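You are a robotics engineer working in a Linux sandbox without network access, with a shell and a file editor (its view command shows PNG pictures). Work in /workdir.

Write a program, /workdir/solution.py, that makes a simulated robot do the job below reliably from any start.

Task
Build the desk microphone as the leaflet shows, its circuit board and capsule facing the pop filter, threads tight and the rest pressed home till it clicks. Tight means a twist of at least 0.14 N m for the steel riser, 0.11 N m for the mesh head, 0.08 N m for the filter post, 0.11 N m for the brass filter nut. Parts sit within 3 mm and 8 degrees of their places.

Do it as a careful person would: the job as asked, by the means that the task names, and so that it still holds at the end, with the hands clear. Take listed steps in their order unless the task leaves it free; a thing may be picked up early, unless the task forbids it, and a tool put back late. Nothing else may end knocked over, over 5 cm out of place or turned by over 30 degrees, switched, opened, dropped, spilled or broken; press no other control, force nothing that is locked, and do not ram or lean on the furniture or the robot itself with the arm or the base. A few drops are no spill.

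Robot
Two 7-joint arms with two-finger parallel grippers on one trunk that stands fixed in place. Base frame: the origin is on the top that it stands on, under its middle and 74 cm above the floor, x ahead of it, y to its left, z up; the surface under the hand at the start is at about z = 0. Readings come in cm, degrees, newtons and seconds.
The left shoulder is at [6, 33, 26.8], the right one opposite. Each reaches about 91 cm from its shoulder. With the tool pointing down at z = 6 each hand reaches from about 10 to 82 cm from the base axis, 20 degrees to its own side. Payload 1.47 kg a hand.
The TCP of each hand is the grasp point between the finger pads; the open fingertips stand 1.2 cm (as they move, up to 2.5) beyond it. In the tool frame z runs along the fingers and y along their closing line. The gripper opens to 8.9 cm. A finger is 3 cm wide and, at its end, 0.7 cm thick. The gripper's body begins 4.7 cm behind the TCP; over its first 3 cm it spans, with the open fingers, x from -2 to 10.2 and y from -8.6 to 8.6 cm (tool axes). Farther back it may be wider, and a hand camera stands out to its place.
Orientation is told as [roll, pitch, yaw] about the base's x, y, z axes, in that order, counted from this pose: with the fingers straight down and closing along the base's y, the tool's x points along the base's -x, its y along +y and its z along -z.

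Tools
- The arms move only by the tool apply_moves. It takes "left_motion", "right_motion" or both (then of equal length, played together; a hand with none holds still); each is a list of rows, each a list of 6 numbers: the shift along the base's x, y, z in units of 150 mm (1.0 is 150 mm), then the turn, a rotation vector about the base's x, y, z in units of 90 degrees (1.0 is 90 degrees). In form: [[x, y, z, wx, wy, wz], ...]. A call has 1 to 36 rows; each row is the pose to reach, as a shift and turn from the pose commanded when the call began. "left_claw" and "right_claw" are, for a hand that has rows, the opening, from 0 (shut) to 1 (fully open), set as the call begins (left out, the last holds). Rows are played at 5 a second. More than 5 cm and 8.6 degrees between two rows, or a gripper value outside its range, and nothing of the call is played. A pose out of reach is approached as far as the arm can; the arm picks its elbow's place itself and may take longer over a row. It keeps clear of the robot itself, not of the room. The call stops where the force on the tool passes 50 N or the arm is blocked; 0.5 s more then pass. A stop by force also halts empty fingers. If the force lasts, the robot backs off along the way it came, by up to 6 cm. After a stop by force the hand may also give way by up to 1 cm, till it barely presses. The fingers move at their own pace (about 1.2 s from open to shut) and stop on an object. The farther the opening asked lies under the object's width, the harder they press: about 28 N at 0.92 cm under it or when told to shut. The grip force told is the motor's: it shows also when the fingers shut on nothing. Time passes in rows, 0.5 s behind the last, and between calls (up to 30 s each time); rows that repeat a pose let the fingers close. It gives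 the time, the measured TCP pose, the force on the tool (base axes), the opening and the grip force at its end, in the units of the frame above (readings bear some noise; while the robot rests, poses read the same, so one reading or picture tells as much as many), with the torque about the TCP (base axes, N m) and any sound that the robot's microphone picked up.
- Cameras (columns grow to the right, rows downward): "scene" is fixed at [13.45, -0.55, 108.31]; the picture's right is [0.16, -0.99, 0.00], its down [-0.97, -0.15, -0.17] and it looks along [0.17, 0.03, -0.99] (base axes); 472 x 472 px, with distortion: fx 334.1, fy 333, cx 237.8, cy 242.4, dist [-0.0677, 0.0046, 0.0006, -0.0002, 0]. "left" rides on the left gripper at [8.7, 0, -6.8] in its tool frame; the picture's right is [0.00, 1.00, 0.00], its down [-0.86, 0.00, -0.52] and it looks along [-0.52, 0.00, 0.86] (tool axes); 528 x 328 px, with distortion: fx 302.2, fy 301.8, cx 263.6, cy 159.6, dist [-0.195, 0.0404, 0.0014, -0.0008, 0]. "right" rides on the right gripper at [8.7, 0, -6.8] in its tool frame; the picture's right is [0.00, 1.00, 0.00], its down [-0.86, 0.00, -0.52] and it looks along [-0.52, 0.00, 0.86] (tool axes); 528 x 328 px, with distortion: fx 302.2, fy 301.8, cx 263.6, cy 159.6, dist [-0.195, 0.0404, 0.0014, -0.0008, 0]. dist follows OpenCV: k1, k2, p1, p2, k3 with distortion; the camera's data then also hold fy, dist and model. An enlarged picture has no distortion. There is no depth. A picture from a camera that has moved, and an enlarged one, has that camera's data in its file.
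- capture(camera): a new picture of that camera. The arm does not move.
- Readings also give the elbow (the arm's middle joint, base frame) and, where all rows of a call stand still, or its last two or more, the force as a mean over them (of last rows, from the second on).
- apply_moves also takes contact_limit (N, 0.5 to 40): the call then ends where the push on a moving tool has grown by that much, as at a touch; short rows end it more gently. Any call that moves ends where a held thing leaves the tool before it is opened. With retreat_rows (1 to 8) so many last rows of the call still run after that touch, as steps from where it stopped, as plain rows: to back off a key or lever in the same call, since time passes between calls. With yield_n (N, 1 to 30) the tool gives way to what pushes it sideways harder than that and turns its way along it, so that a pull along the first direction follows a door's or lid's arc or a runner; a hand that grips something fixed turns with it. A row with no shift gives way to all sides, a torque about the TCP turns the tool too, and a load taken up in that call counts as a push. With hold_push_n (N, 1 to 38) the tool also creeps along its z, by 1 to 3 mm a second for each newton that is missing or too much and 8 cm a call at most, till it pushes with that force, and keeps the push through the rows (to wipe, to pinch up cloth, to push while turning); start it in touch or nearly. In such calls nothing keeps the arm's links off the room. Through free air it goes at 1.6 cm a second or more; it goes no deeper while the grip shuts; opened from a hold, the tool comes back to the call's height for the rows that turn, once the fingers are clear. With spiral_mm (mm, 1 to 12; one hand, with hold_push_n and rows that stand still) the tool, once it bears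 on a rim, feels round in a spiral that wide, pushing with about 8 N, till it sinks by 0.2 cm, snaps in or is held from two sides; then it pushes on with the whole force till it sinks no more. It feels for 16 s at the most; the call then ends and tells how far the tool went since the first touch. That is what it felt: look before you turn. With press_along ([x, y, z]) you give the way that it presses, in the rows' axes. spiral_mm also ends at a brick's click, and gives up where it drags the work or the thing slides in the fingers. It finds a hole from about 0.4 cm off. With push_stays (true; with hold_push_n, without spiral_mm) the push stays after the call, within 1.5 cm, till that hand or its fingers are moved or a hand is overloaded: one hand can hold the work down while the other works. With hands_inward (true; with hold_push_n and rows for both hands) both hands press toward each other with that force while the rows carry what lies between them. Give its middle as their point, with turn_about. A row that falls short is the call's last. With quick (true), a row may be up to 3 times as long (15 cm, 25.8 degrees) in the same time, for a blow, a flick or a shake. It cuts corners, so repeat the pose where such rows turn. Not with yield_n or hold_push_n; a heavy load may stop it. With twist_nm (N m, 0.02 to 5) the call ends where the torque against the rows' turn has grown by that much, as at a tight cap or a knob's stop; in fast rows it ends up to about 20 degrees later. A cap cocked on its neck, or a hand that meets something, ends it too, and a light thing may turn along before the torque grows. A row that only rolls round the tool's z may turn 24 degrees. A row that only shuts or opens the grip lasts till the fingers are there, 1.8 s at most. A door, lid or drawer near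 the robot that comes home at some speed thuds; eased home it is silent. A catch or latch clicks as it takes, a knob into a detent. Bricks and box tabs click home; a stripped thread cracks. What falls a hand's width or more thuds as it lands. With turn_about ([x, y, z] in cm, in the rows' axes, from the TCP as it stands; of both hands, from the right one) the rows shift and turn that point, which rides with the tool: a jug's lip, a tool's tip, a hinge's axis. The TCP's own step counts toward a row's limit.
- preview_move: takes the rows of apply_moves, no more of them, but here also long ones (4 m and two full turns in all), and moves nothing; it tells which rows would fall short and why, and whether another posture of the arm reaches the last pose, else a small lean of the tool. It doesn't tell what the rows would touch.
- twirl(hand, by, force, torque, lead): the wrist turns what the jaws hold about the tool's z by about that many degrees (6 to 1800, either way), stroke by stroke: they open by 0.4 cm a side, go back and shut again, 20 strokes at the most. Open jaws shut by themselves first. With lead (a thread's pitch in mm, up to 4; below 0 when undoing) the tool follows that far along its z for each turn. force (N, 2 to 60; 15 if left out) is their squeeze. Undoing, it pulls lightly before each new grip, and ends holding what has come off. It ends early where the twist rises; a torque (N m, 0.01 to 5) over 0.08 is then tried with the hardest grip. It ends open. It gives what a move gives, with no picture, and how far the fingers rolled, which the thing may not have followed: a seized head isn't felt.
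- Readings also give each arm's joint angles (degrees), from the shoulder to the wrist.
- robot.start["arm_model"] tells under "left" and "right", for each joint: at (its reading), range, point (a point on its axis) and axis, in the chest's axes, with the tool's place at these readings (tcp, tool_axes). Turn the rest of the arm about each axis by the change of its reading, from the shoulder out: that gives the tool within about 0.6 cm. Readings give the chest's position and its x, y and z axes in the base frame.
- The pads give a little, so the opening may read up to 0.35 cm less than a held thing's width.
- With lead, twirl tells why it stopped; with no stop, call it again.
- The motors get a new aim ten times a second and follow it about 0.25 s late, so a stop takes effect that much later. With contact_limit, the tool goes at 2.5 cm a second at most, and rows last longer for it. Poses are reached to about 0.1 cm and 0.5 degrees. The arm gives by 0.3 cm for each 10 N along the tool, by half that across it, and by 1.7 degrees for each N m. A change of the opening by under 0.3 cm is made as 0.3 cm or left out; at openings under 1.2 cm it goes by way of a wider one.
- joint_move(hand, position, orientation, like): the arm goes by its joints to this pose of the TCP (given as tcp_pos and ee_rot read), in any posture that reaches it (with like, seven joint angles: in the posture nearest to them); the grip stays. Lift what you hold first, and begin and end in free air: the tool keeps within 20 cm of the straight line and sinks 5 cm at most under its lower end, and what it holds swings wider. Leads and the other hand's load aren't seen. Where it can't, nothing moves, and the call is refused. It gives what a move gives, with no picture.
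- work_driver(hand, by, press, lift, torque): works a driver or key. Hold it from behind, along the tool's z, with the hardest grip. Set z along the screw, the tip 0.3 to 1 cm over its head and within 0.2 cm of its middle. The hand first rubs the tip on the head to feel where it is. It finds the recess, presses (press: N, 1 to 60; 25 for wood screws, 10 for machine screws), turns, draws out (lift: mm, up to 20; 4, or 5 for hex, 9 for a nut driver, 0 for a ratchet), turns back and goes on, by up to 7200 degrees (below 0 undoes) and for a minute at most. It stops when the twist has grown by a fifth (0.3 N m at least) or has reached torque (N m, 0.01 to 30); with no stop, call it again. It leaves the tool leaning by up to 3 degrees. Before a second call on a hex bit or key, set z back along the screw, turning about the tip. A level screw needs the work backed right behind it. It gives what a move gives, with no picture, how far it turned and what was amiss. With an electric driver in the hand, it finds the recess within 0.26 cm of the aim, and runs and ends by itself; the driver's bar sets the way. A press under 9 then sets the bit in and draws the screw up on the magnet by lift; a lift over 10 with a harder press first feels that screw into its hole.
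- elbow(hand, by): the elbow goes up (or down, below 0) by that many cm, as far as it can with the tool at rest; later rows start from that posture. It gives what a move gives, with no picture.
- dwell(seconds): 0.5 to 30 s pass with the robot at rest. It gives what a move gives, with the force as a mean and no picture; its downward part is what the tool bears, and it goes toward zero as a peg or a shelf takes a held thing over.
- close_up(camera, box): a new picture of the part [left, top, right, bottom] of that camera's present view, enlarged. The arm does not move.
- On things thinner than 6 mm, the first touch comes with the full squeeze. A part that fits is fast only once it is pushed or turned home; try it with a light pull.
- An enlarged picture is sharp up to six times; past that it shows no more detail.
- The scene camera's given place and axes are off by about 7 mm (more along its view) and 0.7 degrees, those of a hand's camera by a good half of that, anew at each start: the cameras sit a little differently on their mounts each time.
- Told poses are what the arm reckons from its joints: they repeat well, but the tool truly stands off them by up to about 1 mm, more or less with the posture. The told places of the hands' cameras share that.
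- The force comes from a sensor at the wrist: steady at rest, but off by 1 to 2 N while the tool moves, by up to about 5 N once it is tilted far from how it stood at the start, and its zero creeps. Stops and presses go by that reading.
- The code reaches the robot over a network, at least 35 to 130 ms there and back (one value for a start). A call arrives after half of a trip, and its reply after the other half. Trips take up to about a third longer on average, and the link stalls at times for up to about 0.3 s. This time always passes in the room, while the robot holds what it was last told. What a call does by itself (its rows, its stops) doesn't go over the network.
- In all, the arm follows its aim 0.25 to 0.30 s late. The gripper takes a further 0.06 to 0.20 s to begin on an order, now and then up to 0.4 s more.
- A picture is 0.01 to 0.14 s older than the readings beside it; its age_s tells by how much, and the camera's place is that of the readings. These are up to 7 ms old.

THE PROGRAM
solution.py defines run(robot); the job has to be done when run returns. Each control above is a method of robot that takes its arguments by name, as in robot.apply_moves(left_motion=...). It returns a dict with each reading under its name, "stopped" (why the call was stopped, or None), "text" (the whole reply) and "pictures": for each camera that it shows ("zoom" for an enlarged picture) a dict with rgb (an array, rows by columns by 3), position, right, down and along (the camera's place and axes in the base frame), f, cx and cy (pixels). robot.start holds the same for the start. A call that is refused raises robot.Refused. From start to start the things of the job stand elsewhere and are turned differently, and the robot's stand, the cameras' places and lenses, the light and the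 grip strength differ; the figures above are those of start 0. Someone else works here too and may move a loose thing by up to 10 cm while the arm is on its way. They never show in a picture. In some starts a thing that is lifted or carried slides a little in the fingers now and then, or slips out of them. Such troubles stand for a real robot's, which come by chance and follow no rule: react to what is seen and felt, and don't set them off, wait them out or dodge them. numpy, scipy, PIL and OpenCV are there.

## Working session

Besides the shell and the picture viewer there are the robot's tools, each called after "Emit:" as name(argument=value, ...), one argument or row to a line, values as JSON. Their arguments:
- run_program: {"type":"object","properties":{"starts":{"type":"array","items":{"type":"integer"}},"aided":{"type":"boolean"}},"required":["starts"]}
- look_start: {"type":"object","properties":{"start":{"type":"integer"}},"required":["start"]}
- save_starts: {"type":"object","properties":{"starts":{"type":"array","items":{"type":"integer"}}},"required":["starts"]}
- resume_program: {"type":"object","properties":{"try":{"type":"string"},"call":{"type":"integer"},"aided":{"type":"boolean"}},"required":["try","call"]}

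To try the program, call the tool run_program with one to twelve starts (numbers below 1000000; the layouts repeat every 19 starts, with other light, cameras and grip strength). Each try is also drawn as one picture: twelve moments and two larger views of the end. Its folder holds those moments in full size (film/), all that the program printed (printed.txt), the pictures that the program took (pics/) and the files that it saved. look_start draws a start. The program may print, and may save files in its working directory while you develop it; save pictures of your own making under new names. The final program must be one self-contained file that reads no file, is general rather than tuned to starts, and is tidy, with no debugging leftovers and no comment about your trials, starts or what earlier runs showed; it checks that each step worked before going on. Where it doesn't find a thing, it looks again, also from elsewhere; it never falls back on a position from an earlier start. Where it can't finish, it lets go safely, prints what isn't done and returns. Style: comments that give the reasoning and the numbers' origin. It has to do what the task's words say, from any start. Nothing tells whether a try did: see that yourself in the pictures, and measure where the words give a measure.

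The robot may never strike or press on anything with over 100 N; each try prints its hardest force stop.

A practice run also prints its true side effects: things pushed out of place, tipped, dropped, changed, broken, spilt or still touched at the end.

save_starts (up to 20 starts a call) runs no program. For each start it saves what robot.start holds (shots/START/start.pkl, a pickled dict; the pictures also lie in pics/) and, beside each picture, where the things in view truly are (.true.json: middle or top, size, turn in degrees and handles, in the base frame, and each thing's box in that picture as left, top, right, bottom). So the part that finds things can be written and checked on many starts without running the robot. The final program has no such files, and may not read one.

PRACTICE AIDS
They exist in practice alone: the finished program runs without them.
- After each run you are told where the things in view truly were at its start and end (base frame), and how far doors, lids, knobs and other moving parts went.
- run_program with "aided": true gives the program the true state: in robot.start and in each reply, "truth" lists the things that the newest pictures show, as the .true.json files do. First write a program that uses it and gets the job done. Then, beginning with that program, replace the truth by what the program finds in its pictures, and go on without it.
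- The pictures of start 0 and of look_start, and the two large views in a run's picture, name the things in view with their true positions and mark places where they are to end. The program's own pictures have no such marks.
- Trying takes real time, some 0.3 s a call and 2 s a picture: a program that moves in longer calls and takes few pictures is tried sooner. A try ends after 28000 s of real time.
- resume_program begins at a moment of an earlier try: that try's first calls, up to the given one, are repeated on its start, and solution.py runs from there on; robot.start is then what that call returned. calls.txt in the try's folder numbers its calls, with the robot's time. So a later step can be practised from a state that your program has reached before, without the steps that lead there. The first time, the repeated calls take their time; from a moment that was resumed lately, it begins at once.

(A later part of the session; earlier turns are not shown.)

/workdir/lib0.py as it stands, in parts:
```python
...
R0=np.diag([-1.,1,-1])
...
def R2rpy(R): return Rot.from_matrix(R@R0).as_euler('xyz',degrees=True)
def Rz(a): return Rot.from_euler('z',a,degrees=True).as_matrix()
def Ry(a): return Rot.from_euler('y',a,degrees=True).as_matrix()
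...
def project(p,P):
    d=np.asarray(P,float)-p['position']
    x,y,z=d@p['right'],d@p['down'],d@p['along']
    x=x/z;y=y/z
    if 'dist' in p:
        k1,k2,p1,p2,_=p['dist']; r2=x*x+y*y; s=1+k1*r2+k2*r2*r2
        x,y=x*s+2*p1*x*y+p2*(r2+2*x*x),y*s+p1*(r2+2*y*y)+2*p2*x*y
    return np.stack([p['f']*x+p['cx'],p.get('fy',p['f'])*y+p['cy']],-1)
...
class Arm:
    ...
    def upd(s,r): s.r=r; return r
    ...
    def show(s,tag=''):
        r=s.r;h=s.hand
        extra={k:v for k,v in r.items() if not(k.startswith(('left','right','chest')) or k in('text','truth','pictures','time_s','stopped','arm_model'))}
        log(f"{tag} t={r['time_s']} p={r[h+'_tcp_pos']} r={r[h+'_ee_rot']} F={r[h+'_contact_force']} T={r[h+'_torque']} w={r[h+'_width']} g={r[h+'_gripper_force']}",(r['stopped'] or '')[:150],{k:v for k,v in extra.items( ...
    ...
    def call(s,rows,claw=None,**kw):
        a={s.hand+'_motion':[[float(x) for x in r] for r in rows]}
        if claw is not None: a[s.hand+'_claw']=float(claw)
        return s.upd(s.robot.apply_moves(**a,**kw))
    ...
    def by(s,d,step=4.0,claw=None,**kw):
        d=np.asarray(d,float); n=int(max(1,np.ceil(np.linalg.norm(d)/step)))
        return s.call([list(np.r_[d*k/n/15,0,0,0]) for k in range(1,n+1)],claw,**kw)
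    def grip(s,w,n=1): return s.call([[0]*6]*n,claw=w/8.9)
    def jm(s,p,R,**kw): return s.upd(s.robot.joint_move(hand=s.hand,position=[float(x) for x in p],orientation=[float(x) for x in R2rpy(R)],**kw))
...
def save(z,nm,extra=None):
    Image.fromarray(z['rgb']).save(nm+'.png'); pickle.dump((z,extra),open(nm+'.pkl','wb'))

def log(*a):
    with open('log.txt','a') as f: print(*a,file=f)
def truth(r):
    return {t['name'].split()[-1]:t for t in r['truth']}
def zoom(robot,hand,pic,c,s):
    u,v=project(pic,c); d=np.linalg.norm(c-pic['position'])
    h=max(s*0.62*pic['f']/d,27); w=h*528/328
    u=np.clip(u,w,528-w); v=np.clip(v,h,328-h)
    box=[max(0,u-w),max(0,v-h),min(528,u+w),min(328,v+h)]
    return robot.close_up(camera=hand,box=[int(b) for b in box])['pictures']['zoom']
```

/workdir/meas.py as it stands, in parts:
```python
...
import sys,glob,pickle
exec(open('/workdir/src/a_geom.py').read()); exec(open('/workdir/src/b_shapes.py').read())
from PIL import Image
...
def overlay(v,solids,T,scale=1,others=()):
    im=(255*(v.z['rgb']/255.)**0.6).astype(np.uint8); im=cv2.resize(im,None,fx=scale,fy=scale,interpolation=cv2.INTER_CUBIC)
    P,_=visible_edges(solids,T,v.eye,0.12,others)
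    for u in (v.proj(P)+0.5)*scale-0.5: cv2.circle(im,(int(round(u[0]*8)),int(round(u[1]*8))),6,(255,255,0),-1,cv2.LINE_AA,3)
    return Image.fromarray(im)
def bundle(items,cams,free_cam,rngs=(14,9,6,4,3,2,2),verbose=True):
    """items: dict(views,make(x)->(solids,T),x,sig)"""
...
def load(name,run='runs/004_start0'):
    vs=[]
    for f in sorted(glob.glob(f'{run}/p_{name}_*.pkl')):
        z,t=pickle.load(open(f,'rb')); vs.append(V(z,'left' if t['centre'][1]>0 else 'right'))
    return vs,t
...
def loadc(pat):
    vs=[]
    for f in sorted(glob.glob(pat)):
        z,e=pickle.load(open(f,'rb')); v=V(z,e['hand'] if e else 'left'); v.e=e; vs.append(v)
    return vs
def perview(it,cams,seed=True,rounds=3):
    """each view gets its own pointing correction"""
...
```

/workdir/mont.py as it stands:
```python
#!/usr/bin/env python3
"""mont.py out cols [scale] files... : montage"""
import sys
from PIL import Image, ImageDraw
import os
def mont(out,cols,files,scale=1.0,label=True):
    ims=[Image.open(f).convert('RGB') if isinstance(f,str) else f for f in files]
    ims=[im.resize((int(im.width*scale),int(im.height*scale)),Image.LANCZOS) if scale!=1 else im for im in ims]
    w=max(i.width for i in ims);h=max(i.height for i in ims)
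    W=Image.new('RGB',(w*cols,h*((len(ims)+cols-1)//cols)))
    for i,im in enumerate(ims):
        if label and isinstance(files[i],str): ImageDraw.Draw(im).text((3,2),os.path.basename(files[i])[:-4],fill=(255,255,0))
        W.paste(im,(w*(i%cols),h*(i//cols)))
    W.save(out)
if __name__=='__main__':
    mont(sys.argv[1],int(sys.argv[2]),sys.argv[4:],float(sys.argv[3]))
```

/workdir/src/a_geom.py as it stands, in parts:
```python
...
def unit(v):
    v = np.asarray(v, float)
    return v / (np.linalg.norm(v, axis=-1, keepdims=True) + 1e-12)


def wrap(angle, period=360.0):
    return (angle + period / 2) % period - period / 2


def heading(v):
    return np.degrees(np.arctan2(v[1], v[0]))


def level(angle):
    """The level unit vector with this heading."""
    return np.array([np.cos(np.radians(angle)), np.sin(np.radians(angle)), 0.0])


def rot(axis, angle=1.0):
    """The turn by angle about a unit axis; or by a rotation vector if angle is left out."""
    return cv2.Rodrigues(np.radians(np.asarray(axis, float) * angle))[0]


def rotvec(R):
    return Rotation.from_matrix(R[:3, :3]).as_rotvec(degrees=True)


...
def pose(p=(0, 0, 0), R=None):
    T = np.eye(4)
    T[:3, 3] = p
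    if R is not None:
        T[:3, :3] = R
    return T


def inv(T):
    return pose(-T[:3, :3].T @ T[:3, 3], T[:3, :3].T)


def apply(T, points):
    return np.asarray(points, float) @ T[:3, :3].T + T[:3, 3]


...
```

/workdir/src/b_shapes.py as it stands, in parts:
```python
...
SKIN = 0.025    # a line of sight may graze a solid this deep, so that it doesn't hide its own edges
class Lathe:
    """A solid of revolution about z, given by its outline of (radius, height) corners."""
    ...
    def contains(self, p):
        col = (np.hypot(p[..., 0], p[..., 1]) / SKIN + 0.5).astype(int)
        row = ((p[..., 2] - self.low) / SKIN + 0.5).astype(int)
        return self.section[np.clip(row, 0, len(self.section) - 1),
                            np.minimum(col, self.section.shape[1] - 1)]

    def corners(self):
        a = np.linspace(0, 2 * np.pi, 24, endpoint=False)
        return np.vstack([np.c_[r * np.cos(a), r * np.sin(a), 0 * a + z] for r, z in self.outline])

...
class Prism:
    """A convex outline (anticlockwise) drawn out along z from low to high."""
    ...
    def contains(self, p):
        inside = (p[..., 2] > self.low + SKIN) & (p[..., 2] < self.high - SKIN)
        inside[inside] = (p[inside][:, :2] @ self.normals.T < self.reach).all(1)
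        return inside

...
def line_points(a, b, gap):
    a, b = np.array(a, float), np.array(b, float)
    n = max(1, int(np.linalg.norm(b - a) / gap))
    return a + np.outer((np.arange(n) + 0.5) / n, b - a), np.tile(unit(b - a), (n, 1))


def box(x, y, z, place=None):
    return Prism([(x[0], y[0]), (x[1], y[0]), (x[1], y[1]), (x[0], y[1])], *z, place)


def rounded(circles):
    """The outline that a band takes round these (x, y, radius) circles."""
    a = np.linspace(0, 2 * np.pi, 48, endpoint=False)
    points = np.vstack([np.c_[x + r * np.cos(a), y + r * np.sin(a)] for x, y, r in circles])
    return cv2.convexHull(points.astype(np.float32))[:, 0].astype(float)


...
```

View /workdir/pics/m.png

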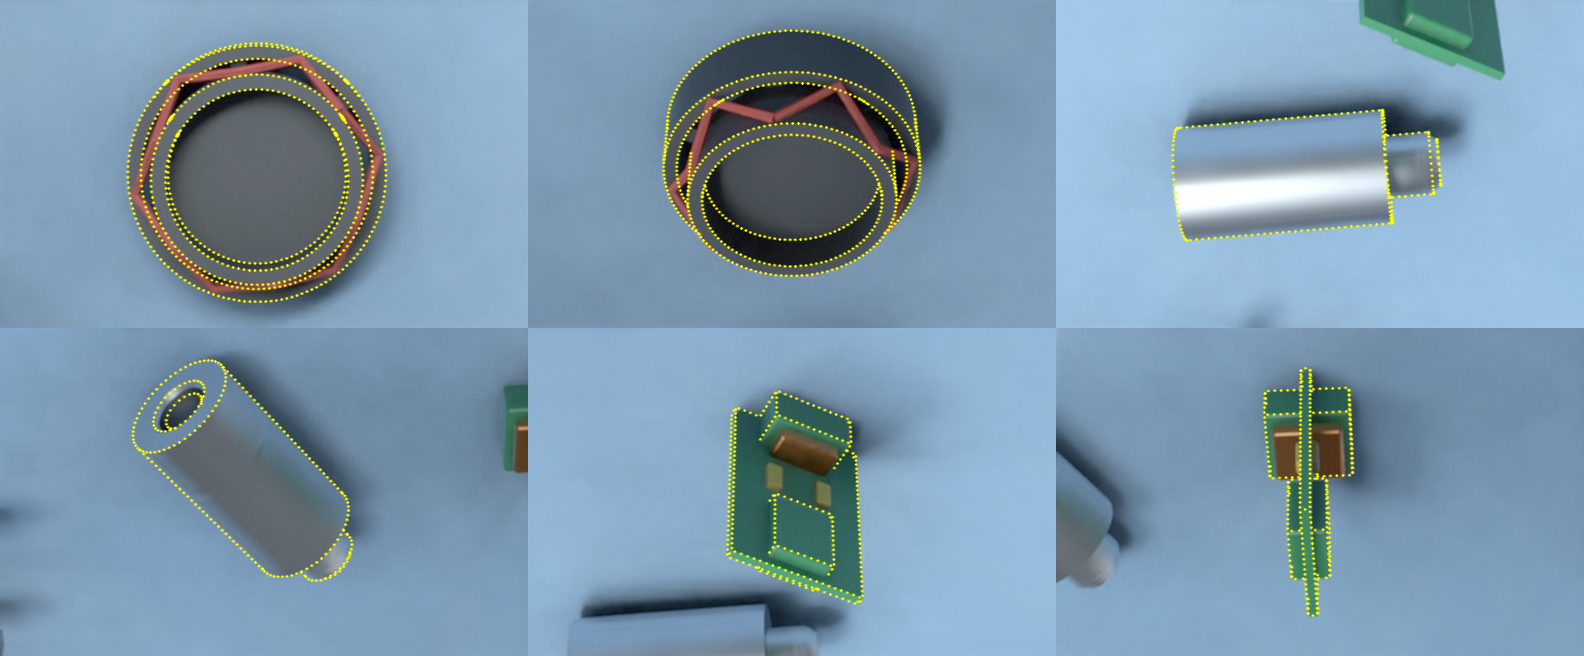

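View /workdir/pics/m2.png

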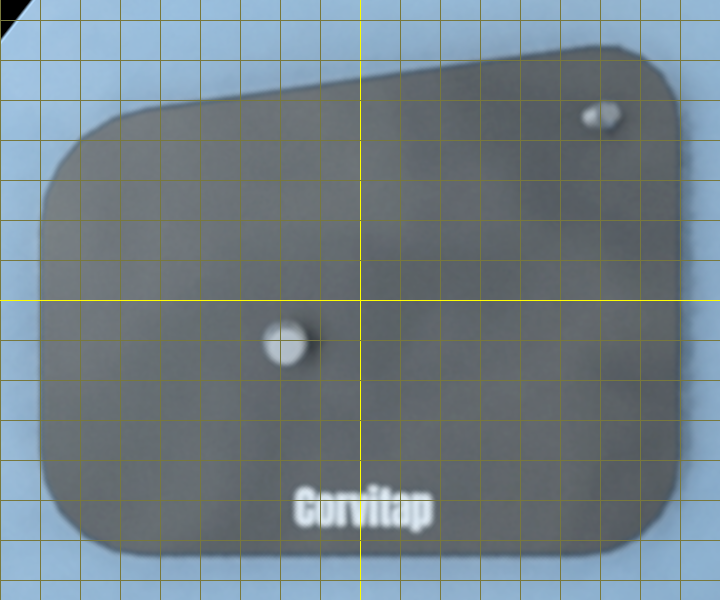

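```bash
cd /workdir; cat > m6.py <<'EOF'
from meas import *
from mont import mont
cams=pickle.load(open('cams0.pkl','rb'))
def band(C,n=6):
    pts=[];m=len(C)
    def nrm(a,b):
        d=np.array(b[:2])-a[:2]; return np.arctan2(d[1],d[0])-np.arccos((a[2]-b[2])/np.linalg.norm(d))
    for i in range(m):
        a0=nrm(np.array(C[i-1]),np.array(C[i])); a1=nrm(np.array(C[i]),np.array(C[(i+1)%m])); a1=a0+(a1-a0)%(2*np.pi)
        a=np.linspace(a0,a1,n+1); pts+=list(np.c_[C[i][0]+C[i][2]*np.cos(a),C[i][1]+C[i][2]*np.sin(a)])
    return np.array(pts)
def foot(x):
    C=[(x[4]+x[6],x[5]+x[6],x[6]),(x[7]-x[8],x[5]+x[8],x[8]),(x[7]-x[10],x[9],x[10]),(x[4]+x[12],x[11],x[12])]
    h=x[13]
    s=[Prism(band(C),x[24],h-x[14]),Lathe([(0,h),(x[15],h),(x[15],x[16]),(x[17],x[18]),(0,x[18])]),Lathe([(0,h),(x[21],h),(x[21],x[22]-.12),(x[23],x[22]),(0,x[22])],pose([x[19],x[20],0]))]
    return s,pose(x[:3],rot(Z,x[3]*10))
c=np.array([40.02,6.7,0])+rot(Z,8)@[-1.95,-1.05,0]
x=np.array([*c,.8,-6.15,-5.4,2.9,10.05,2.6,5.5,2.1,3.1,2.9,1.5,.1,.5,2.55,.4,2.7,7.8,5.6,.3,2.5,.2,0])
vs=loadc('runs/006_start0/c_foot*.pkl')
st=loadc('runs/006_start0/stud_a*.pkl')+loadc('runs/006_start0/stud_b*.pkl')
it=dict(views=vs,make=foot,x=x)
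bundle([it],cams,False,rngs=(8,6,4,3,2,2)); print(it['x'])
it['views']=vs+st
bundle([it],cams,False,rngs=(12,9,6,4,3,3,2,2)); print(it['x'])
perview(it,cams,seed=False); print(it['x'])
mont('pics/m.png',3,[overlay(v,*foot(it['x'])) for v in (vs[1],vs[3],st[0],st[3],st[6],st[10])])
EOF
python3 m6.py
```

```text
median resid 0.35851626098155975
[38.25   5.472  0.024  0.793 -6.186 -5.476  2.753  9.944  2.456  5.491  1.947  2.793  3.098  1.477  0.078  0.453  2.534  0.453  2.535  7.81   5.63   0.27
  2.369  0.249  0.359]
median resid 0.4342455379664898
[38.216  5.487  0.054  0.783 -6.155 -5.484  2.728 10.003  2.473  5.473  1.972  2.782  3.076  1.48   0.127  0.446  2.551  0.451  2.555  7.822  5.617  0.264
  2.382  0.257  0.335]
[38.229  5.485  0.045  0.792 -6.156 -5.464  2.7    9.97   2.513  5.479  1.962  2.773  3.089  1.501  0.109  0.452  2.547  0.459  2.525  7.836  5.609  0.29
  2.353  0.238  0.37 ]
```

View /workdir/pics/m.png

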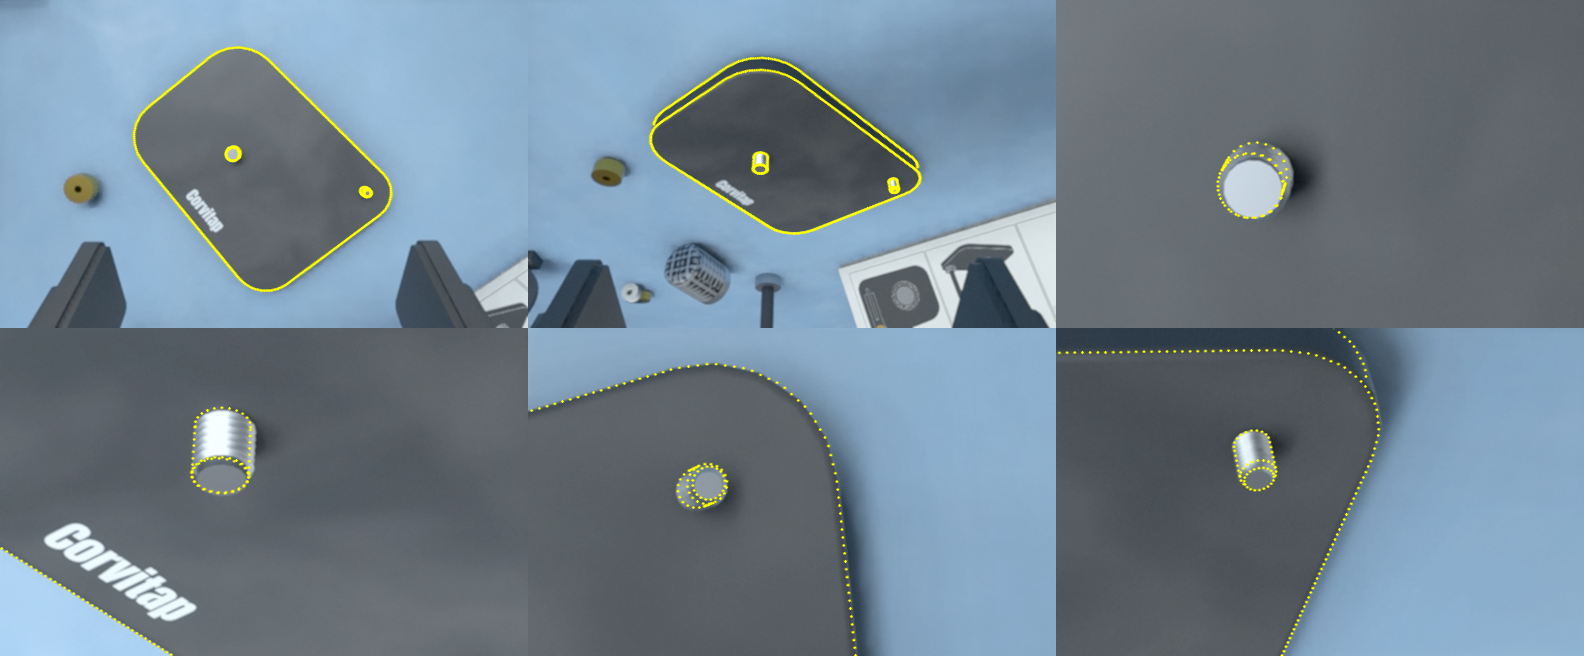

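```bash
cd /workdir
python3 - <<'EOF'
s=open('src/b_shapes.py').read()
s=s.replace('''    def corners(self):
        a = np.linspace(0, 2 * np.pi, 24''','''    def distance(self, p):
        side = np.roll(self.outline, -1, 0) - self.outline
        to = np.stack([np.hypot(p[:, 0], p[:, 1]), p[:, 2]], 1)[:, None] - self.outline
        share = np.clip((to * side).sum(2) / (side * side).sum(1), 0, 1)
        return np.linalg.norm(to - share[..., None] * side, axis=2).min(1) * ~self.contains(p)

    def corners(self):
        a = np.linspace(0, 2 * np.pi, 24''')
s=s.replace('''    def corners(self):
        return np.array([[*c, z]''','''    def distance(self, p):
        aside = (p[:, :2] @ self.normals.T - self.reach).max(1) - SKIN
        above = np.maximum(self.low - p[:, 2], p[:, 2] - self.high)
        return np.hypot(np.maximum(aside, 0), np.maximum(above, 0))

    def corners(self):
        return np.array([[*c, z]''')
open('src/b_shapes.py','w').write(s)
EOF
cat > m7.py <<'EOF'
from meas import *
import json
cams=pickle.load(open('cams0.pkl','rb'))
from mont import mont
# studs alone, radius fixed
exec(open('m6.py').read().split("c=np.array([40.02")[0].split("cams=pickle.load(open('cams0.pkl','rb'))")[1])
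C=[(-3.5,-2.8,2.7),(7.5,-3.0,2.5),(8.0,5.5,2.0),(-3.1,2.8,3.1)]
def f2(x):
    h=1.5
    s=[Prism(band(C),.35,1.4),Lathe([(0,h),(.5,h),(.5,x[6]-.12),(x[7],x[6]),(0,x[6])],pose([x[4],x[5],0]),unseen=(1,2)),Lathe([(0,h),(.3,h),(.3,x[10]-.1),(x[11],x[10]),(0,x[10])],pose([x[8],x[9],0]),unseen=(1,2))]
    return s,pose(x[:3],rot(Z,x[3]*10))
vs=loadc('runs/006_start0/c_foot*.pkl'); st=loadc('runs/006_start0/stud_a*.pkl')+loadc('runs/006_start0/stud_b*.pkl')
it=dict(views=vs+st,make=f2,x=np.array([38.25,5.48,0.04,.792,0.03,0,2.65,.4,7.8,5.6,2.4,.22]))
bundle([it],cams,False,rngs=(6,4,3,3,2,2)); print(it['x'])
# mast by triangulation
def undist(z,u):
    K=np.array([[z['f'],0,z['cx']],[0,z['fy'],z['cy']],[0,0,1]]); x=cv2.undistortPoints(np.array([[u]],float),K,np.array(z['dist']))[0,0]
    return unit(x[0]*z['right']+x[1]*z['down']+z['along'])
ims=[]
for j in (0,1,2):
    z,_=pickle.load(open(f'runs/006_start0/mast_{j}.pkl','rb'))
    im=(255*(z['rgb']/255.)**.5).astype(np.uint8).copy()
    import lib0
    def dr(P,c): 
        for u in lib0.project(z,P): cv2.circle(im,(int(u[0]),int(u[1])),1,c,-1)
    a=np.linspace(0,6.28,40)
    for zz in (0,5): dr(np.c_[4.5*np.cos(a),4.5*np.sin(a),0*a+zz],(255,255,0))
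    for zz in (12,):
        for p,q in (((7,-2.5),(7,2.5)),((7,2.5),(-9,2.5)),((7,-2.5),(-9,-2.5))): dr(line_points([*p,zz],[*q,zz],.5)[0],(255,0,0))
    dr(line_points([0,0,12],[0,0,40],1)[0],(0,255,0))
    ims.append(Image.fromarray(im[:240,140:400]).resize((520,480)))
mont('pics/m.png',3,ims)
EOF
python3 m7.py
```

```text
median resid 0.3584234118461609
[38.264  5.455 -0.018  0.786  0.01   0.016  2.709  0.404  7.819  5.648  2.4    0.24 ]
```

View /workdir/pics/m.png

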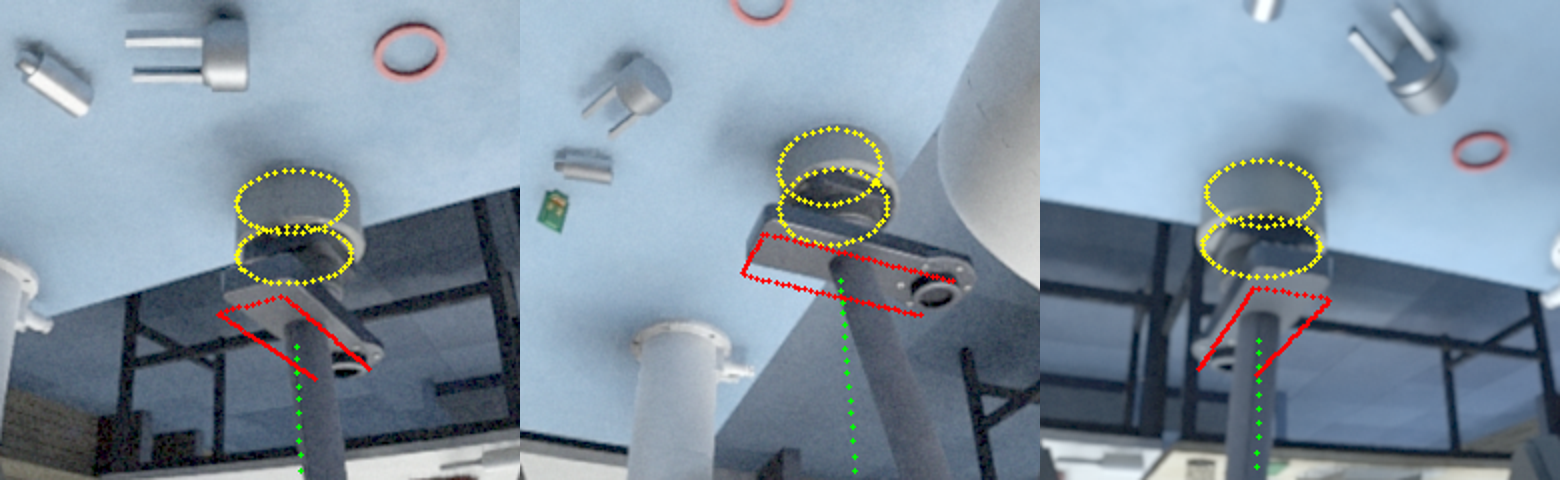

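```bash
cd /workdir
cat > src/c_parts.py <<'EOF'
# ======================================================================================
# The kit. All sizes were measured in enlarged pictures of the parts. A part's z is its
# axis as built in, and its origin is the middle of its underside.
# ======================================================================================
POST_XY = (7.8, 5.62)       # the small stud, from the big one, in the foot's axes
FACING_X = rot(Y, 90)       # lays a disc's axis along x

SOLIDS = {
    'foot': [Prism(rounded([(-3.5, -2.8, 2.7), (7.5, -3.0, 2.5), (8.0, 5.5, 2.0), (-3.1, 2.8, 3.1)]),
                   0.35, 1.4),
             Lathe([(0, 1.4), (0.5, 1.5), (0.5, 2.6), (0.4, 2.7), (0, 2.7)], unseen=(1, 2)),
             Lathe([(0, 1.4), (0.3, 1.5), (0.3, 2.32), (0.23, 2.4), (0, 2.4)], pose([*POST_XY, 0]),
                   unseen=(1, 2))],
    'riser': [Lathe([(0.6, 0), (1.1, 0), (1.1, 4), (0.6, 4), (0.6, 4.85), (0.45, 5), (0, 5), (0, 1.3),
                     (0.5, 1.3), (0.5, 0.1)], unseen=(8, 9))],
    'mount': [Lathe([(0, 0), (2.89, 0), (2.89, 1.48), (2.6, 1.48), (2.3, 1.0), (2.3, 2.49), (1.98, 2.49),
                     (1.98, 1.6), (0, 1.6)], unseen=(4,))],
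    'frame': [Lathe([(0, 0), (1.8, 0), (1.95, 0.15), (1.95, 2), (1.7, 2), (1.7, 2.35), (1.57, 2.5), (0, 2.5)]),
              box((-0.4, 0.4), (1.1, 1.58), (2.5, 6.6)), box((-0.4, 0.4), (-1.58, -1.1), (2.5, 6.6))],
    'board': [box((-0.08, 0.08), (-1.3, 1.3), (0, 4)), box((-0.79, 0.79), (-0.79, 0.79), (0, 0.7)),
              box((-0.34, 0.34), (-0.59, 0.59), (2.35, 3.7))],
    'sleeve': [Lathe([(1.73, 0), (2.04, 0), (2.04, 5), (1.73, 5)])],
    'deck': [Lathe([(0, 0), (1.7, 0), (1.7, 0.4), (2, 0.4), (2, 0.7), (1.65, 0.7), (1.65, 1.83), (1.5, 2),
                    (0.3, 2), (0.3, 2.7), (0.22, 2.8), (0, 2.8)], unseen=(2, 8, 9))],
    'capsule': [Lathe([(0.39, 0), (0.9, 0), (0.9, 0.91), (0, 0.91), (0, 0.8), (0.31, 0.8), (0.31, 0.1)],
                      unseen=(5, 6)),
                Lathe([(0, -0.46), (1.28, -0.46), (1.37, -0.37), (1.37, 0.37), (1.28, 0.46), (0, 0.46)],
                      pose([0, 0, 2.45], FACING_X))],
    'ring': [Lathe([(1.69, 0), (2.1, 0), (2.1, 0.6), (1.69, 0.6)])],
    'head': [Lathe([(1.72, 0), (2.03, 0), (2.03, 0.91), (2.03, 4.79), (1.93, 5.19), (1.34, 5.5), (0, 5.5),
                    (0, 5.1), (1.72, 4.9)], unseen=(8,))],
    'post': [Lathe([(0, 0), (1.38, 0), (1.38, 1.05), (0.65, 1.05), (0.65, 12.15), (0.25, 12.15), (0.25, 14.33),
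                    (0.18, 14.4), (0, 14.4)], unseen=(6,))],
    'filter': [box((-1.09, 1.09), (-7.8, 1.1), (0, 1)),
               Lathe([(0, -0.05), (2.8, -0.05), (2.8, -0.3), (3.33, -0.3), (3.33, 0.3), (2.8, 0.3), (2.8, 0.05),
                      (0, 0.05)], pose([0, -5.62, 4.38], FACING_X)),
               Lathe([(0.3, 0.9), (0.31, 0.9), (0.31, 1)], unseen=(0, 1))],
    'nut': [Lathe([(0.27, 0), (0.8, 0), (0.8, 0.37), (1.04, 0.37), (1.04, 1.4), (0.27, 1.4)], unseen=(2,))],
}


EOF
cat > src/e_arm.py <<'EOF'
# ======================================================================================
# The arms: kinematics from the robot's own model, and the hand's outline as spheres.
# ======================================================================================
FULL_OPENING = 8.9


def tip_reach(opening):
    """How far the fingertips stand beyond the TCP (found by touching the bench with them)."""
    return float(np.interp(opening, [0, 1, 2, 3, 4, 5, 7, 8.9], [2.42, 2.46, 2.49, 2.47, 2.38, 2.26, 1.82, 1.17]))


class Chain:
    """One arm's kinematics."""

    def __init__(self, model, chest):
        self.at = np.array(model['at'], float)
        self.limits = np.array(model['range'], float)
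        self.points = apply(chest, model['point'])
        self.axes = unit(np.array(model['axis']) @ chest[:3, :3].T)
        self.tool = chest @ pose(model['tcp'], Rotation.from_matrix(np.array(model['tool_axes']).T).as_matrix())
        self.shoulder = self.points[1]

    def forward(self, q):
        """The joints' points and axes, and the tool's pose, at the joint angles q."""
        R, t = np.eye(3), np.zeros(3)
        points, axes = np.empty((7, 3)), np.empty((7, 3))
        for i in range(7):
            points[i], axes[i] = R @ self.points[i] + t, R @ self.axes[i]
            R = R @ rot(self.axes[i], q[i] - self.at[i])
            t = points[i] - R @ self.points[i]
        return points, axes, pose(t, R) @ self.tool

    def solve(self, goal, q, upright=0.0, steps=30):
        """Joint angles near q that reach the goal, or None. upright pulls the elbow upward."""
        q = np.array(q, float)
        lever = 20.0    # cm: weighs a turn against a shift
        for _ in range(steps):
            points, axes, T = self.forward(q)
            turn = np.radians(rotvec(goal[:3, :3] @ T[:3, :3].T))
            miss = np.r_[goal[:3, 3] - T[:3, 3], lever * turn]
            J = np.vstack([np.cross(axes, T[:3, 3] - points).T, lever * axes.T])
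            solver = J.T @ np.linalg.inv(J @ J.T + np.eye(6))
            wish = np.zeros(7)
            wish[2] = -np.radians(q[2]) * upright
            step = np.degrees(solver @ miss + wish - solver @ (J @ wish))
            if np.linalg.norm(miss) < 0.05 and np.abs(step).max() < 1:
                return q
            q = q + step * min(1.0, 25 / np.abs(step).max())
        return q if np.linalg.norm(miss) < 0.3 else None

    def margin(self, q):
        return min((q - self.limits[:, 0]).min(), (self.limits[:, 1] - q).min())


EOF
cat src/a_geom.py src/b_shapes.py src/c_parts.py src/e_arm.py lib0.py > solution.py; cat >> solution.py <<'EOF'
def run(robot):
    T=truth(robot.start)
    L=Arm(robot,'left'); A=Arm(robot,'right')
    ch=Chain(robot.start['arm_model']['left'],pose(robot.start['chest position'],np.array(robot.start['chest axes']).T))
    Q=[]
    def rec(tag): Q.append((tag,L.p,L.R,L.r['left_joint angles'])); L.show(tag); log('    q',L.r['left_joint angles'])
    def canon(p,R,q7):
        q=np.array([-heading(np.array(p)-ch.shoulder),-20,0,130,0,80,q7]); return ch.solve(pose(p,R),q,0.5,60)
    def go(p,R,tag='',**kw):
        rows=L.rows(p,R,3)
        q=np.array(L.r['left_joint angles']); P0,R00=L.p,L.R
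        for r in rows:
            if q is not None: q=ch.solve(pose(P0+np.array(r[:3])*15,rot(np.array(r[3:])*90)@R00),q)
        L.call(rows,**kw); rec(tag); log('    pred',None if q is None else q.round(1).tolist())
    A.jm([15,-58,35],Rz(-60)@R0)
    t=T['riser']; a=level(t['yaw']); c=np.array(t['centre'])-a*2.5+a*2.6
    al=30
    R=Rz(t['yaw']+180)@Ry(-al)@R0
    log(R.round(2))
    w=2.2
    d=0.95; xc=0.6
    p=c-R@[xc,0,2.48-d]
    q=canon(p+[0,0,30],R,60); log('canon',q)
    L.jm(p+[0,0,30],R,like=[float(x) for x in q]); rec('jm')
    go(p+[0,0,5],R,'above',claw=3.6/8.9)
    go(p,R,'at',contact_limit=5)
    L.grip(0); rec('grip')
    part=pose(np.array(t['centre'])-a*2.5,rot(Z,t['yaw'])@rot(Y,90)); G=inv(pose(L.p,L.R))@part
    go(p+[0,0,10],R,'lift'); log(truth(L.r)['riser'])
    pic=L.pic(); save(zoom(robot,'left',pic,L.p+L.R[:,2]*1.5,6),'h_tilt',dict(hand='left',p=L.p,R=L.R,G=G))
    # stand it up at (25,21)
    spot=np.array([27,20,0.]); 
    best=None
    for h in range(0,360,10):
        Tt=pose(spot,rot(Z,h))@inv(G)
        dz=abs(wrap(heading(-Tt[:3,2])-heading(spot-ch.shoulder)))
        if best is None or dz<best[0]: best=(dz,Tt)
    Tt=best[1]; log(Tt.round(2))
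    # yaw first, the way joint 7 allows
    yaw_now=R2rpy(L.R)[2]; yaw_to=heading(-Tt[:3,2]); dy=(yaw_to-yaw_now)%360-360; log('dy',dy)
    Rn=L.R
    for k in (1,2): go([*(spot[:2]),18],Rz(dy*k/2)@Rn,'yaw')
    go(Tt[:3,3]+[0,0,10],Tt[:3,:3],'tilt')
    go(Tt[:3,3]+[0,0,1],Tt[:3,:3],'near')
    L.by([0,0,-1.5],step=.1,contact_limit=2); rec('touch'); log(Tt[:3,3],truth(L.r)['riser'])
    save(robot.capture(camera='scene')['pictures']['scene'],'scene1')
    L.grip(3.6); rec('open')
    L.by(-L.R[:,2]*4+[0,0,1]); L.by([0,0,8]); log(truth(L.r)['riser'])
    R=Rz(-20)@R0
    t=truth(L.r)['riser']; c=np.array(t['centre'])
    go([*c[:2],12],R,'over')
    go([*c[:2],2.0+2.48],R,'at',contact_limit=5)
    L.grip(0); rec('grip'); G=inv(pose(L.p,L.R))@pose([*c[:2],0])
    L.by([0,0,8]); pic=L.pic(); save(zoom(robot,'left',pic,L.p+L.R[:,2]*2.5,6),'h_riser',dict(hand='left',p=L.p,R=L.R,G=G))
    stud=np.array([38.34,5.46,0])
    go(stud+[0,0,12],R,'overstud')
    go(stud+[0,0,3.3+4.48],R,'overstud'); log(truth(L.r)['riser'])
    save(L.pic(),'h_stud',dict(hand='left',p=L.p,R=L.R,G=G))
EOF
```

```text
(no output)
```

Emit:
run_program(
  starts=[0],
  aided=true,
)

```text
start 0: the program ran to its end; ended at 44 s after 26 calls; force stops 0; side effects: dm riser is still touched; picture: runs/008_start0/film.png
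truly, at the start (base frame, cm): cast microphone foot middle [40.1, 6.7, 1.4], turned 8.0 degrees; circuit board middle [22.9, 11.4, 2.0], turned -117.0 degrees; blue body sleeve middle [34.0, 32.1, 2.5], turned -63.0 degrees; red trim ring middle [11.4, -12.9, 0.3], turned 95.0 degrees; pop filter middle [39.6, -26.0, 3.9], turned 148.0 degrees; steel riser middle [20.9, 6.2, 1.1], turned 6.0 degrees; shock mount middle [35.5, 41.6, 1.3], turned 99.0 degrees; microphone frame middle [18.6, -2.4, 2.0], turned 58.0 degrees; copper capsule deck middle [27.2, -18.5, 1.4], turned -92.0 degrees; gold capsule middle [52.7, -20.6, 0.7], turned -24.0 degrees; mesh head middle [49.5, -9.1, 2.1], turned 176.0 degrees; filter post middle [57.5, -6.2, 7.2], turned -81.0 degrees; brass filter nut middle [35.0, -5.5, 0.7], turned -67.0 degrees; leaflet middle [65.6, 23.6, 13.3], turned -84.0 degrees; solder station heat knob middle [63.0, -49.1, 2.8], turned to 0.0 degrees (shut 0.0, open 270.0)
truly, at the end (base frame, cm): cast microphone foot middle [40.1, 6.7, 1.4], turned 8.0 degrees; circuit board middle [22.9, 11.4, 2.0], turned -117.0 degrees; blue body sleeve middle [34.0, 32.1, 2.5], turned -63.0 degrees; red trim ring middle [11.4, -12.9, 0.3], turned 95.0 degrees; pop filter middle [39.6, -26.0, 3.9], turned 148.0 degrees; steel riser middle [38.3, 5.4, 5.9], turned -32.0 degrees; shock mount middle [35.5, 41.6, 1.3], turned 99.0 degrees; microphone frame middle [18.6, -2.4, 2.0], turned 58.0 degrees; copper capsule deck middle [27.2, -18.5, 1.4], turned -92.0 degrees; gold capsule middle [52.7, -20.6, 0.7], turned -24.0 degrees; mesh head middle [49.5, -9.1, 2.1], turned 176.0 degrees; filter post middle [57.5, -6.2, 7.2], turned -81.0 degrees; brass filter nut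 middle [35.0, -5.5, 0.7], turned -67.0 degrees; leaflet middle [65.6, 23.6, 13.3], turned -84.0 degrees
truly, parts that move: solder station heat knob turns from 0 (shut) to 270 (open) degrees: 0 at the start, 0 to 0 on the way, 0 at the end
```

```bash
cd /workdir; D=$(ls -d runs/* | tail -1); echo $D; cut -c1-170 $D/log.txt; tail -2 $D/calls.txt; python3 mont.py pics/m.png 4 0.8 $D/h_*.png $D/scene1.png
```

```text
runs/008_start0
[[ 0.86  0.1  -0.5 ]
 [ 0.09 -0.99 -0.05]
 [-0.5   0.   -0.87]]
canon [ 46.39078022 -19.42578663  -3.53050126 121.42565643  21.31045803
  97.94481549  48.49747593]
jm t=6.5 p=[21.27, 6.3, 32.74] r=[0.2, -30.0, -174.1] F=[-0.3, 0.2, -0.1] T=[-0.01, -0.03, 0.02] w=8.88 g=0.1  
    q [44.6, -19.5, -2.2, 121.4, 21.6, 98.1, 47.9]
above t=8.9 p=[21.18, 6.22, 7.63] r=[-0.1, -30.1, -174.0] F=[-0.1, 0.4, 0.4] T=[-0.03, -0.04, 0.03] w=3.56 g=0.2  
    q [44.2, -0.2, 1.6, 145.8, 27.8, 57.5, 31.9]
    pred [46.0, -0.4, -0.3, 145.9, 27.7, 57.5, 31.9]
at t=11.5 p=[21.24, 6.25, 2.81] r=[-0.1, -30.0, -174.0] F=[-0.5, -0.1, 0.7] T=[0.0, -0.1, -0.01] w=3.56 g=0.3  
    q [44.3, 8.0, 2.5, 146.3, 31.0, 49.4, 27.4]
    pred [44.6, 8.2, 2.2, 146.3, 31.3, 49.2, 27.1]
grip t=12.9 p=[21.27, 6.25, 2.87] r=[-0.1, -30.0, -174.0] F=[-0.2, 0.5, 2.7] T=[0.02, -0.07, 0.0] w=2.2 g=27.2  
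    q [44.2, 8.0, 2.5, 146.3, 31.0, 49.5, 27.5]
lift t=14.3 p=[21.21, 6.24, 12.71] r=[-0.1, -30.0, -174.0] F=[-0.3, 0.0, -1.2] T=[0.01, -0.04, -0.01] w=2.2 g=27.7  
    q [42.8, -7.5, 2.1, 143.8, 25.3, 66.1, 35.8]
    pred [43.4, -7.6, 1.4, 143.8, 25.3, 66.1, 35.8]
{'name': 'steel riser', 'centre': [20.8, 6.2, 10.9], 'size': [2.2, 2.2, 5.0], 'yaw': 94.0, 'tilt': 90, 'foot_top_z': [9.8, 12.0]}
[[-0.43  0.5  -0.75 28.53]
 [ 0.25  0.87  0.43 19.11]
 [ 0.87 -0.   -0.5   2.87]
 [ 0.    0.    0.    1.  ]]
dy -215.88452998524448
yaw t=18.2 p=[27.01, 19.96, 17.94] r=[-0.1, -30.2, 78.2] F=[-0.1, -0.1, -0.9] T=[0.01, 0.0, 0.03] w=2.2 g=28.1  
    q [51.6, -26.4, 0.9, 151.2, -22.8, 76.9, -40.0]
    pred [49.7, -26.8, 2.6, 151.4, -22.1, 76.5, -40.9]
yaw t=22.0 p=[27.0, 19.97, 18.03] r=[0.4, -29.8, -30.2] F=[0.6, -0.1, -0.9] T=[0.03, 0.1, -0.01] w=2.2 g=28.9  
    q [75.9, -107.7, -44.2, 181.1, -65.4, 85.9, -135.9]
    pred [59.3, -96.6, -36.0, 183.4, -52.0, 68.4, -146.0]
tilt t=25.0 p=[28.55, 19.05, 12.82] r=[0.1, 60.1, -29.3] F=[-0.2, 0.2, -1.1] T=[-0.01, -0.04, 0.03] w=2.2 g=28.1  
    q [145.2, -62.8, -101.7, 114.3, -27.8, 114.5, -135.2]
    pred [145.6, -61.4, -102.4, 114.5, -27.4, 114.1, -136.5]
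near t=26.2 p=[28.57, 19.18, 3.88] r=[-0.4, 60.0, -30.3] F=[-0.6, -0.1, -1.2] T=[0.01, -0.05, -0.02] w=2.2 g=27.6  
    q [149.1, -70.7, -110.8, 113.8, -37.4, 108.1, -136.5]
    pred [149.6, -69.8, -111.4, 113.9, -36.9, 107.5, -136.9]
touch t=29.3 p=[28.52, 19.18, 2.88] r=[-0.3, 60.1, -30.2] F=[-0.3, -0.2, 0.9] T=[0.03, -0.07, -0.01] w=2.2 g=28.0 stopped in row 13 (left hand): the force on the tool cha
    q [149.6, -71.6, -111.8, 113.5, -38.4, 107.5, -136.6]
[28.52733968 19.10542993  2.87319952] {'name': 'steel riser', 'centre': [26.9, 20.1, 2.5], 'size': [2.2, 2.2, 5.0], 'yaw': -31.0, 'tilt': 0, 'foot_top_z': [0.0, 5.0]}
open t=30.7 p=[28.52, 19.18, 2.88] r=[-0.4, 60.1, -30.3] F=[-0.3, -0.3, 0.4] T=[0.02, -0.06, -0.02] w=3.64 g=0.0  
    q [149.6, -71.6, -111.8, 113.5, -38.4, 107.5, -136.6]
{'name': 'steel riser', 'centre': [26.9, 20.1, 2.5], 'size': [2.2, 2.2, 5.0], 'yaw': -31.0, 'tilt': 0, 'foot_top_z': [0.0, 5.0]}
over t=35.2 p=[26.93, 20.1, 12.02] r=[0.4, 0.2, -20.2] F=[-0.2, 0.0, 0.3] T=[0.0, -0.03, 0.0] w=3.64 g=0.0  
    q [92.7, -71.5, -60.9, 163.4, -57.3, 80.5, -122.1]
    pred [91.9, -71.2, -60.7, 163.7, -57.0, 79.6, -122.5]
at t=38.8 p=[26.85, 20.17, 4.41] r=[0.0, 0.1, -20.1] F=[0.1, -0.2, 0.2] T=[0.04, 0.03, 0.01] w=3.64 g=0.1  
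    q [95.1, -66.1, -80.0, 167.0, -74.6, 69.1, -118.7]
    pred [95.0, -65.6, -79.8, 167.0, -74.4, 68.5, -118.7]
grip t=40.0 p=[26.82, 20.15, 4.43] r=[0.0, 0.1, -19.7] F=[-0.1, -0.3, 0.1] T=[0.03, 0.03, 0.01] w=2.16 g=27.8  
    q [95.1, -66.1, -79.9, 167.1, -74.6, 69.0, -118.2]
overstud t=43.3 p=[38.42, 5.42, 11.96] r=[0.0, -0.3, -20.0] F=[0.3, 0.2, -1.0] T=[-0.03, 0.03, -0.02] w=2.16 g=28.0  
    q [136.0, -53.9, -85.5, 130.8, -59.1, 70.1, -117.2]
    pred [136.0, -53.4, -85.7, 130.7, -58.4, 70.0, -117.6]
overstud t=44.4 p=[38.27, 5.53, 7.83] r=[-0.3, 0.0, -20.0] F=[0.0, -0.1, -0.9] T=[0.03, -0.01, 0.0] w=2.16 g=28.1  
    q [138.6, -54.9, -92.3, 132.4, -63.7, 65.4, -115.5]
    pred [139.0, -55.0, -92.5, 132.1, -63.9, 65.7, -115.4]
{'name': 'steel riser', 'centre': [38.3, 5.4, 5.9], 'size': [2.2, 2.2, 5.0], 'yaw': -32.0, 'tilt': 0, 'foot_top_z': [3.4, 8.4]}
25 44.4 s apply_moves
26 44.4 s capture
```

View /workdir/pics/m.png

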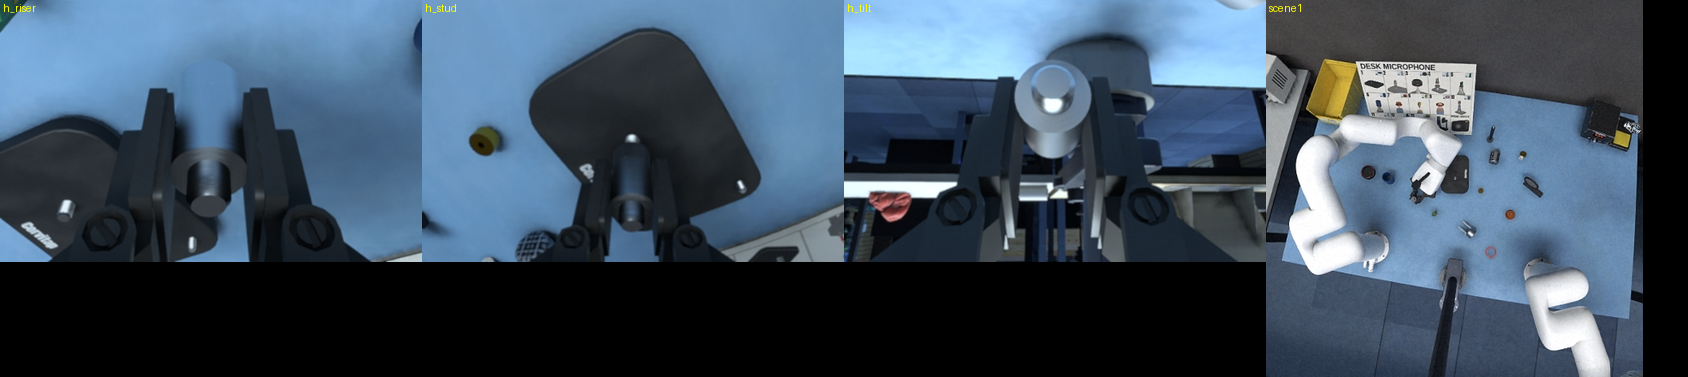

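```bash
cd /workdir
cat >> lib0.py <<'EOF'
def tr(H,n):
    t=truth(H.r).get(n)
    return None if t is None else (t['centre'],t['yaw'],t['tilt'],t['foot_top_z'])
def extra(H):
    base=('time_s','left_','right_','chest','left joints','right joints')
    return [l for l in H.r['text'].split('\n') if not l.startswith(base)]
def rec(H,tag,*names):
    r=H.r;h=H.hand
    log(f"{tag} t={r['time_s']} p={r[h+'_tcp_pos']} r={r[h+'_ee_rot']} F={r[h+'_contact_force']} T={r[h+'_torque']} w={r[h+'_width']} g={r[h+'_gripper_force']}",*extra(H),*[tr(H,n) for n in names])
EOF
cat lib0.py > solution.py; cat >> solution.py <<'EOF'
def run(robot):
    L=Arm(robot,'left')
    L.by([0.12,-0.07,0]); rec(L,'pre')
    L.by([0,0,-2],step=.1,contact_limit=3); rec(L,'touch','riser')
    L.call([[0]*6]*5,hold_push_n=6); rec(L,'push','riser')
    L.upd(robot.twirl(hand='left',by=360,lead=1.5,force=15)); rec(L,'twirl','riser','foot')
    for k in range(3):
        L.upd(robot.twirl(hand='left',by=1800,lead=1.5,force=15,torque=0.2)); rec(L,'twirl','riser','foot')
        log(L.r['left_joint angles'])
EOF
```

```text
(no output)
```

Emit:
resume_program(
  try="008_start0",
  call=25,
  aided=true,
)

```text
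start 0: the program ran to its end; ended at 156 s after 7 calls; force stops 0; side effects: none; picture: runs/009_start0/film.png
truly, at the start (base frame, cm): cast microphone foot middle [40.1, 6.7, 1.4], turned 8.0 degrees; circuit board middle [22.9, 11.4, 2.0], turned -117.0 degrees; blue body sleeve middle [34.0, 32.1, 2.5], turned -63.0 degrees; red trim ring middle [11.4, -12.9, 0.3], turned 95.0 degrees; pop filter middle [39.6, -26.0, 3.9], turned 148.0 degrees; steel riser middle [20.9, 6.2, 1.1], turned 6.0 degrees; shock mount middle [35.5, 41.6, 1.3], turned 99.0 degrees; microphone frame middle [18.6, -2.4, 2.0], turned 58.0 degrees; copper capsule deck middle [27.2, -18.5, 1.4], turned -92.0 degrees; gold capsule middle [52.7, -20.6, 0.7], turned -24.0 degrees; mesh head middle [49.5, -9.1, 2.1], turned 176.0 degrees; filter post middle [57.5, -6.2, 7.2], turned -81.0 degrees; brass filter nut middle [35.0, -5.5, 0.7], turned -67.0 degrees; leaflet middle [65.6, 23.6, 13.3], turned -84.0 degrees; solder station heat knob middle [63.0, -49.1, 2.8], turned to 0.0 degrees (shut 0.0, open 270.0)
truly, at the end (base frame, cm): cast microphone foot middle [40.1, 6.7, 1.4], turned 8.0 degrees; circuit board middle [22.9, 11.4, 2.0], turned -117.0 degrees; blue body sleeve middle [34.0, 32.1, 2.5], turned -63.0 degrees; red trim ring middle [11.4, -12.9, 0.3], turned 95.0 degrees; pop filter middle [39.6, -26.0, 3.9], turned 148.0 degrees; steel riser middle [38.3, 5.5, 4.1], turned -72.0 degrees; shock mount middle [35.5, 41.6, 1.3], turned 99.0 degrees; microphone frame middle [18.6, -2.4, 2.0], turned 58.0 degrees; copper capsule deck middle [27.2, -18.5, 1.4], turned -92.0 degrees; gold capsule middle [52.7, -20.6, 0.7], turned -24.0 degrees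; mesh head middle [49.5, -9.1, 2.1], turned 176.0 degrees; filter post middle [57.5, -6.2, 7.2], turned -81.0 degrees; brass filter nut middle [35.0, -5.5, 0.7], turned -67.0 degrees; leaflet middle [65.6, 23.6, 13.3], turned -84.0 degrees
truly, parts that move: solder station heat knob turns from 0 (shut) to 270 (open) degrees: 0 at the start, 0 to 0 on the way, 0 at the end
```

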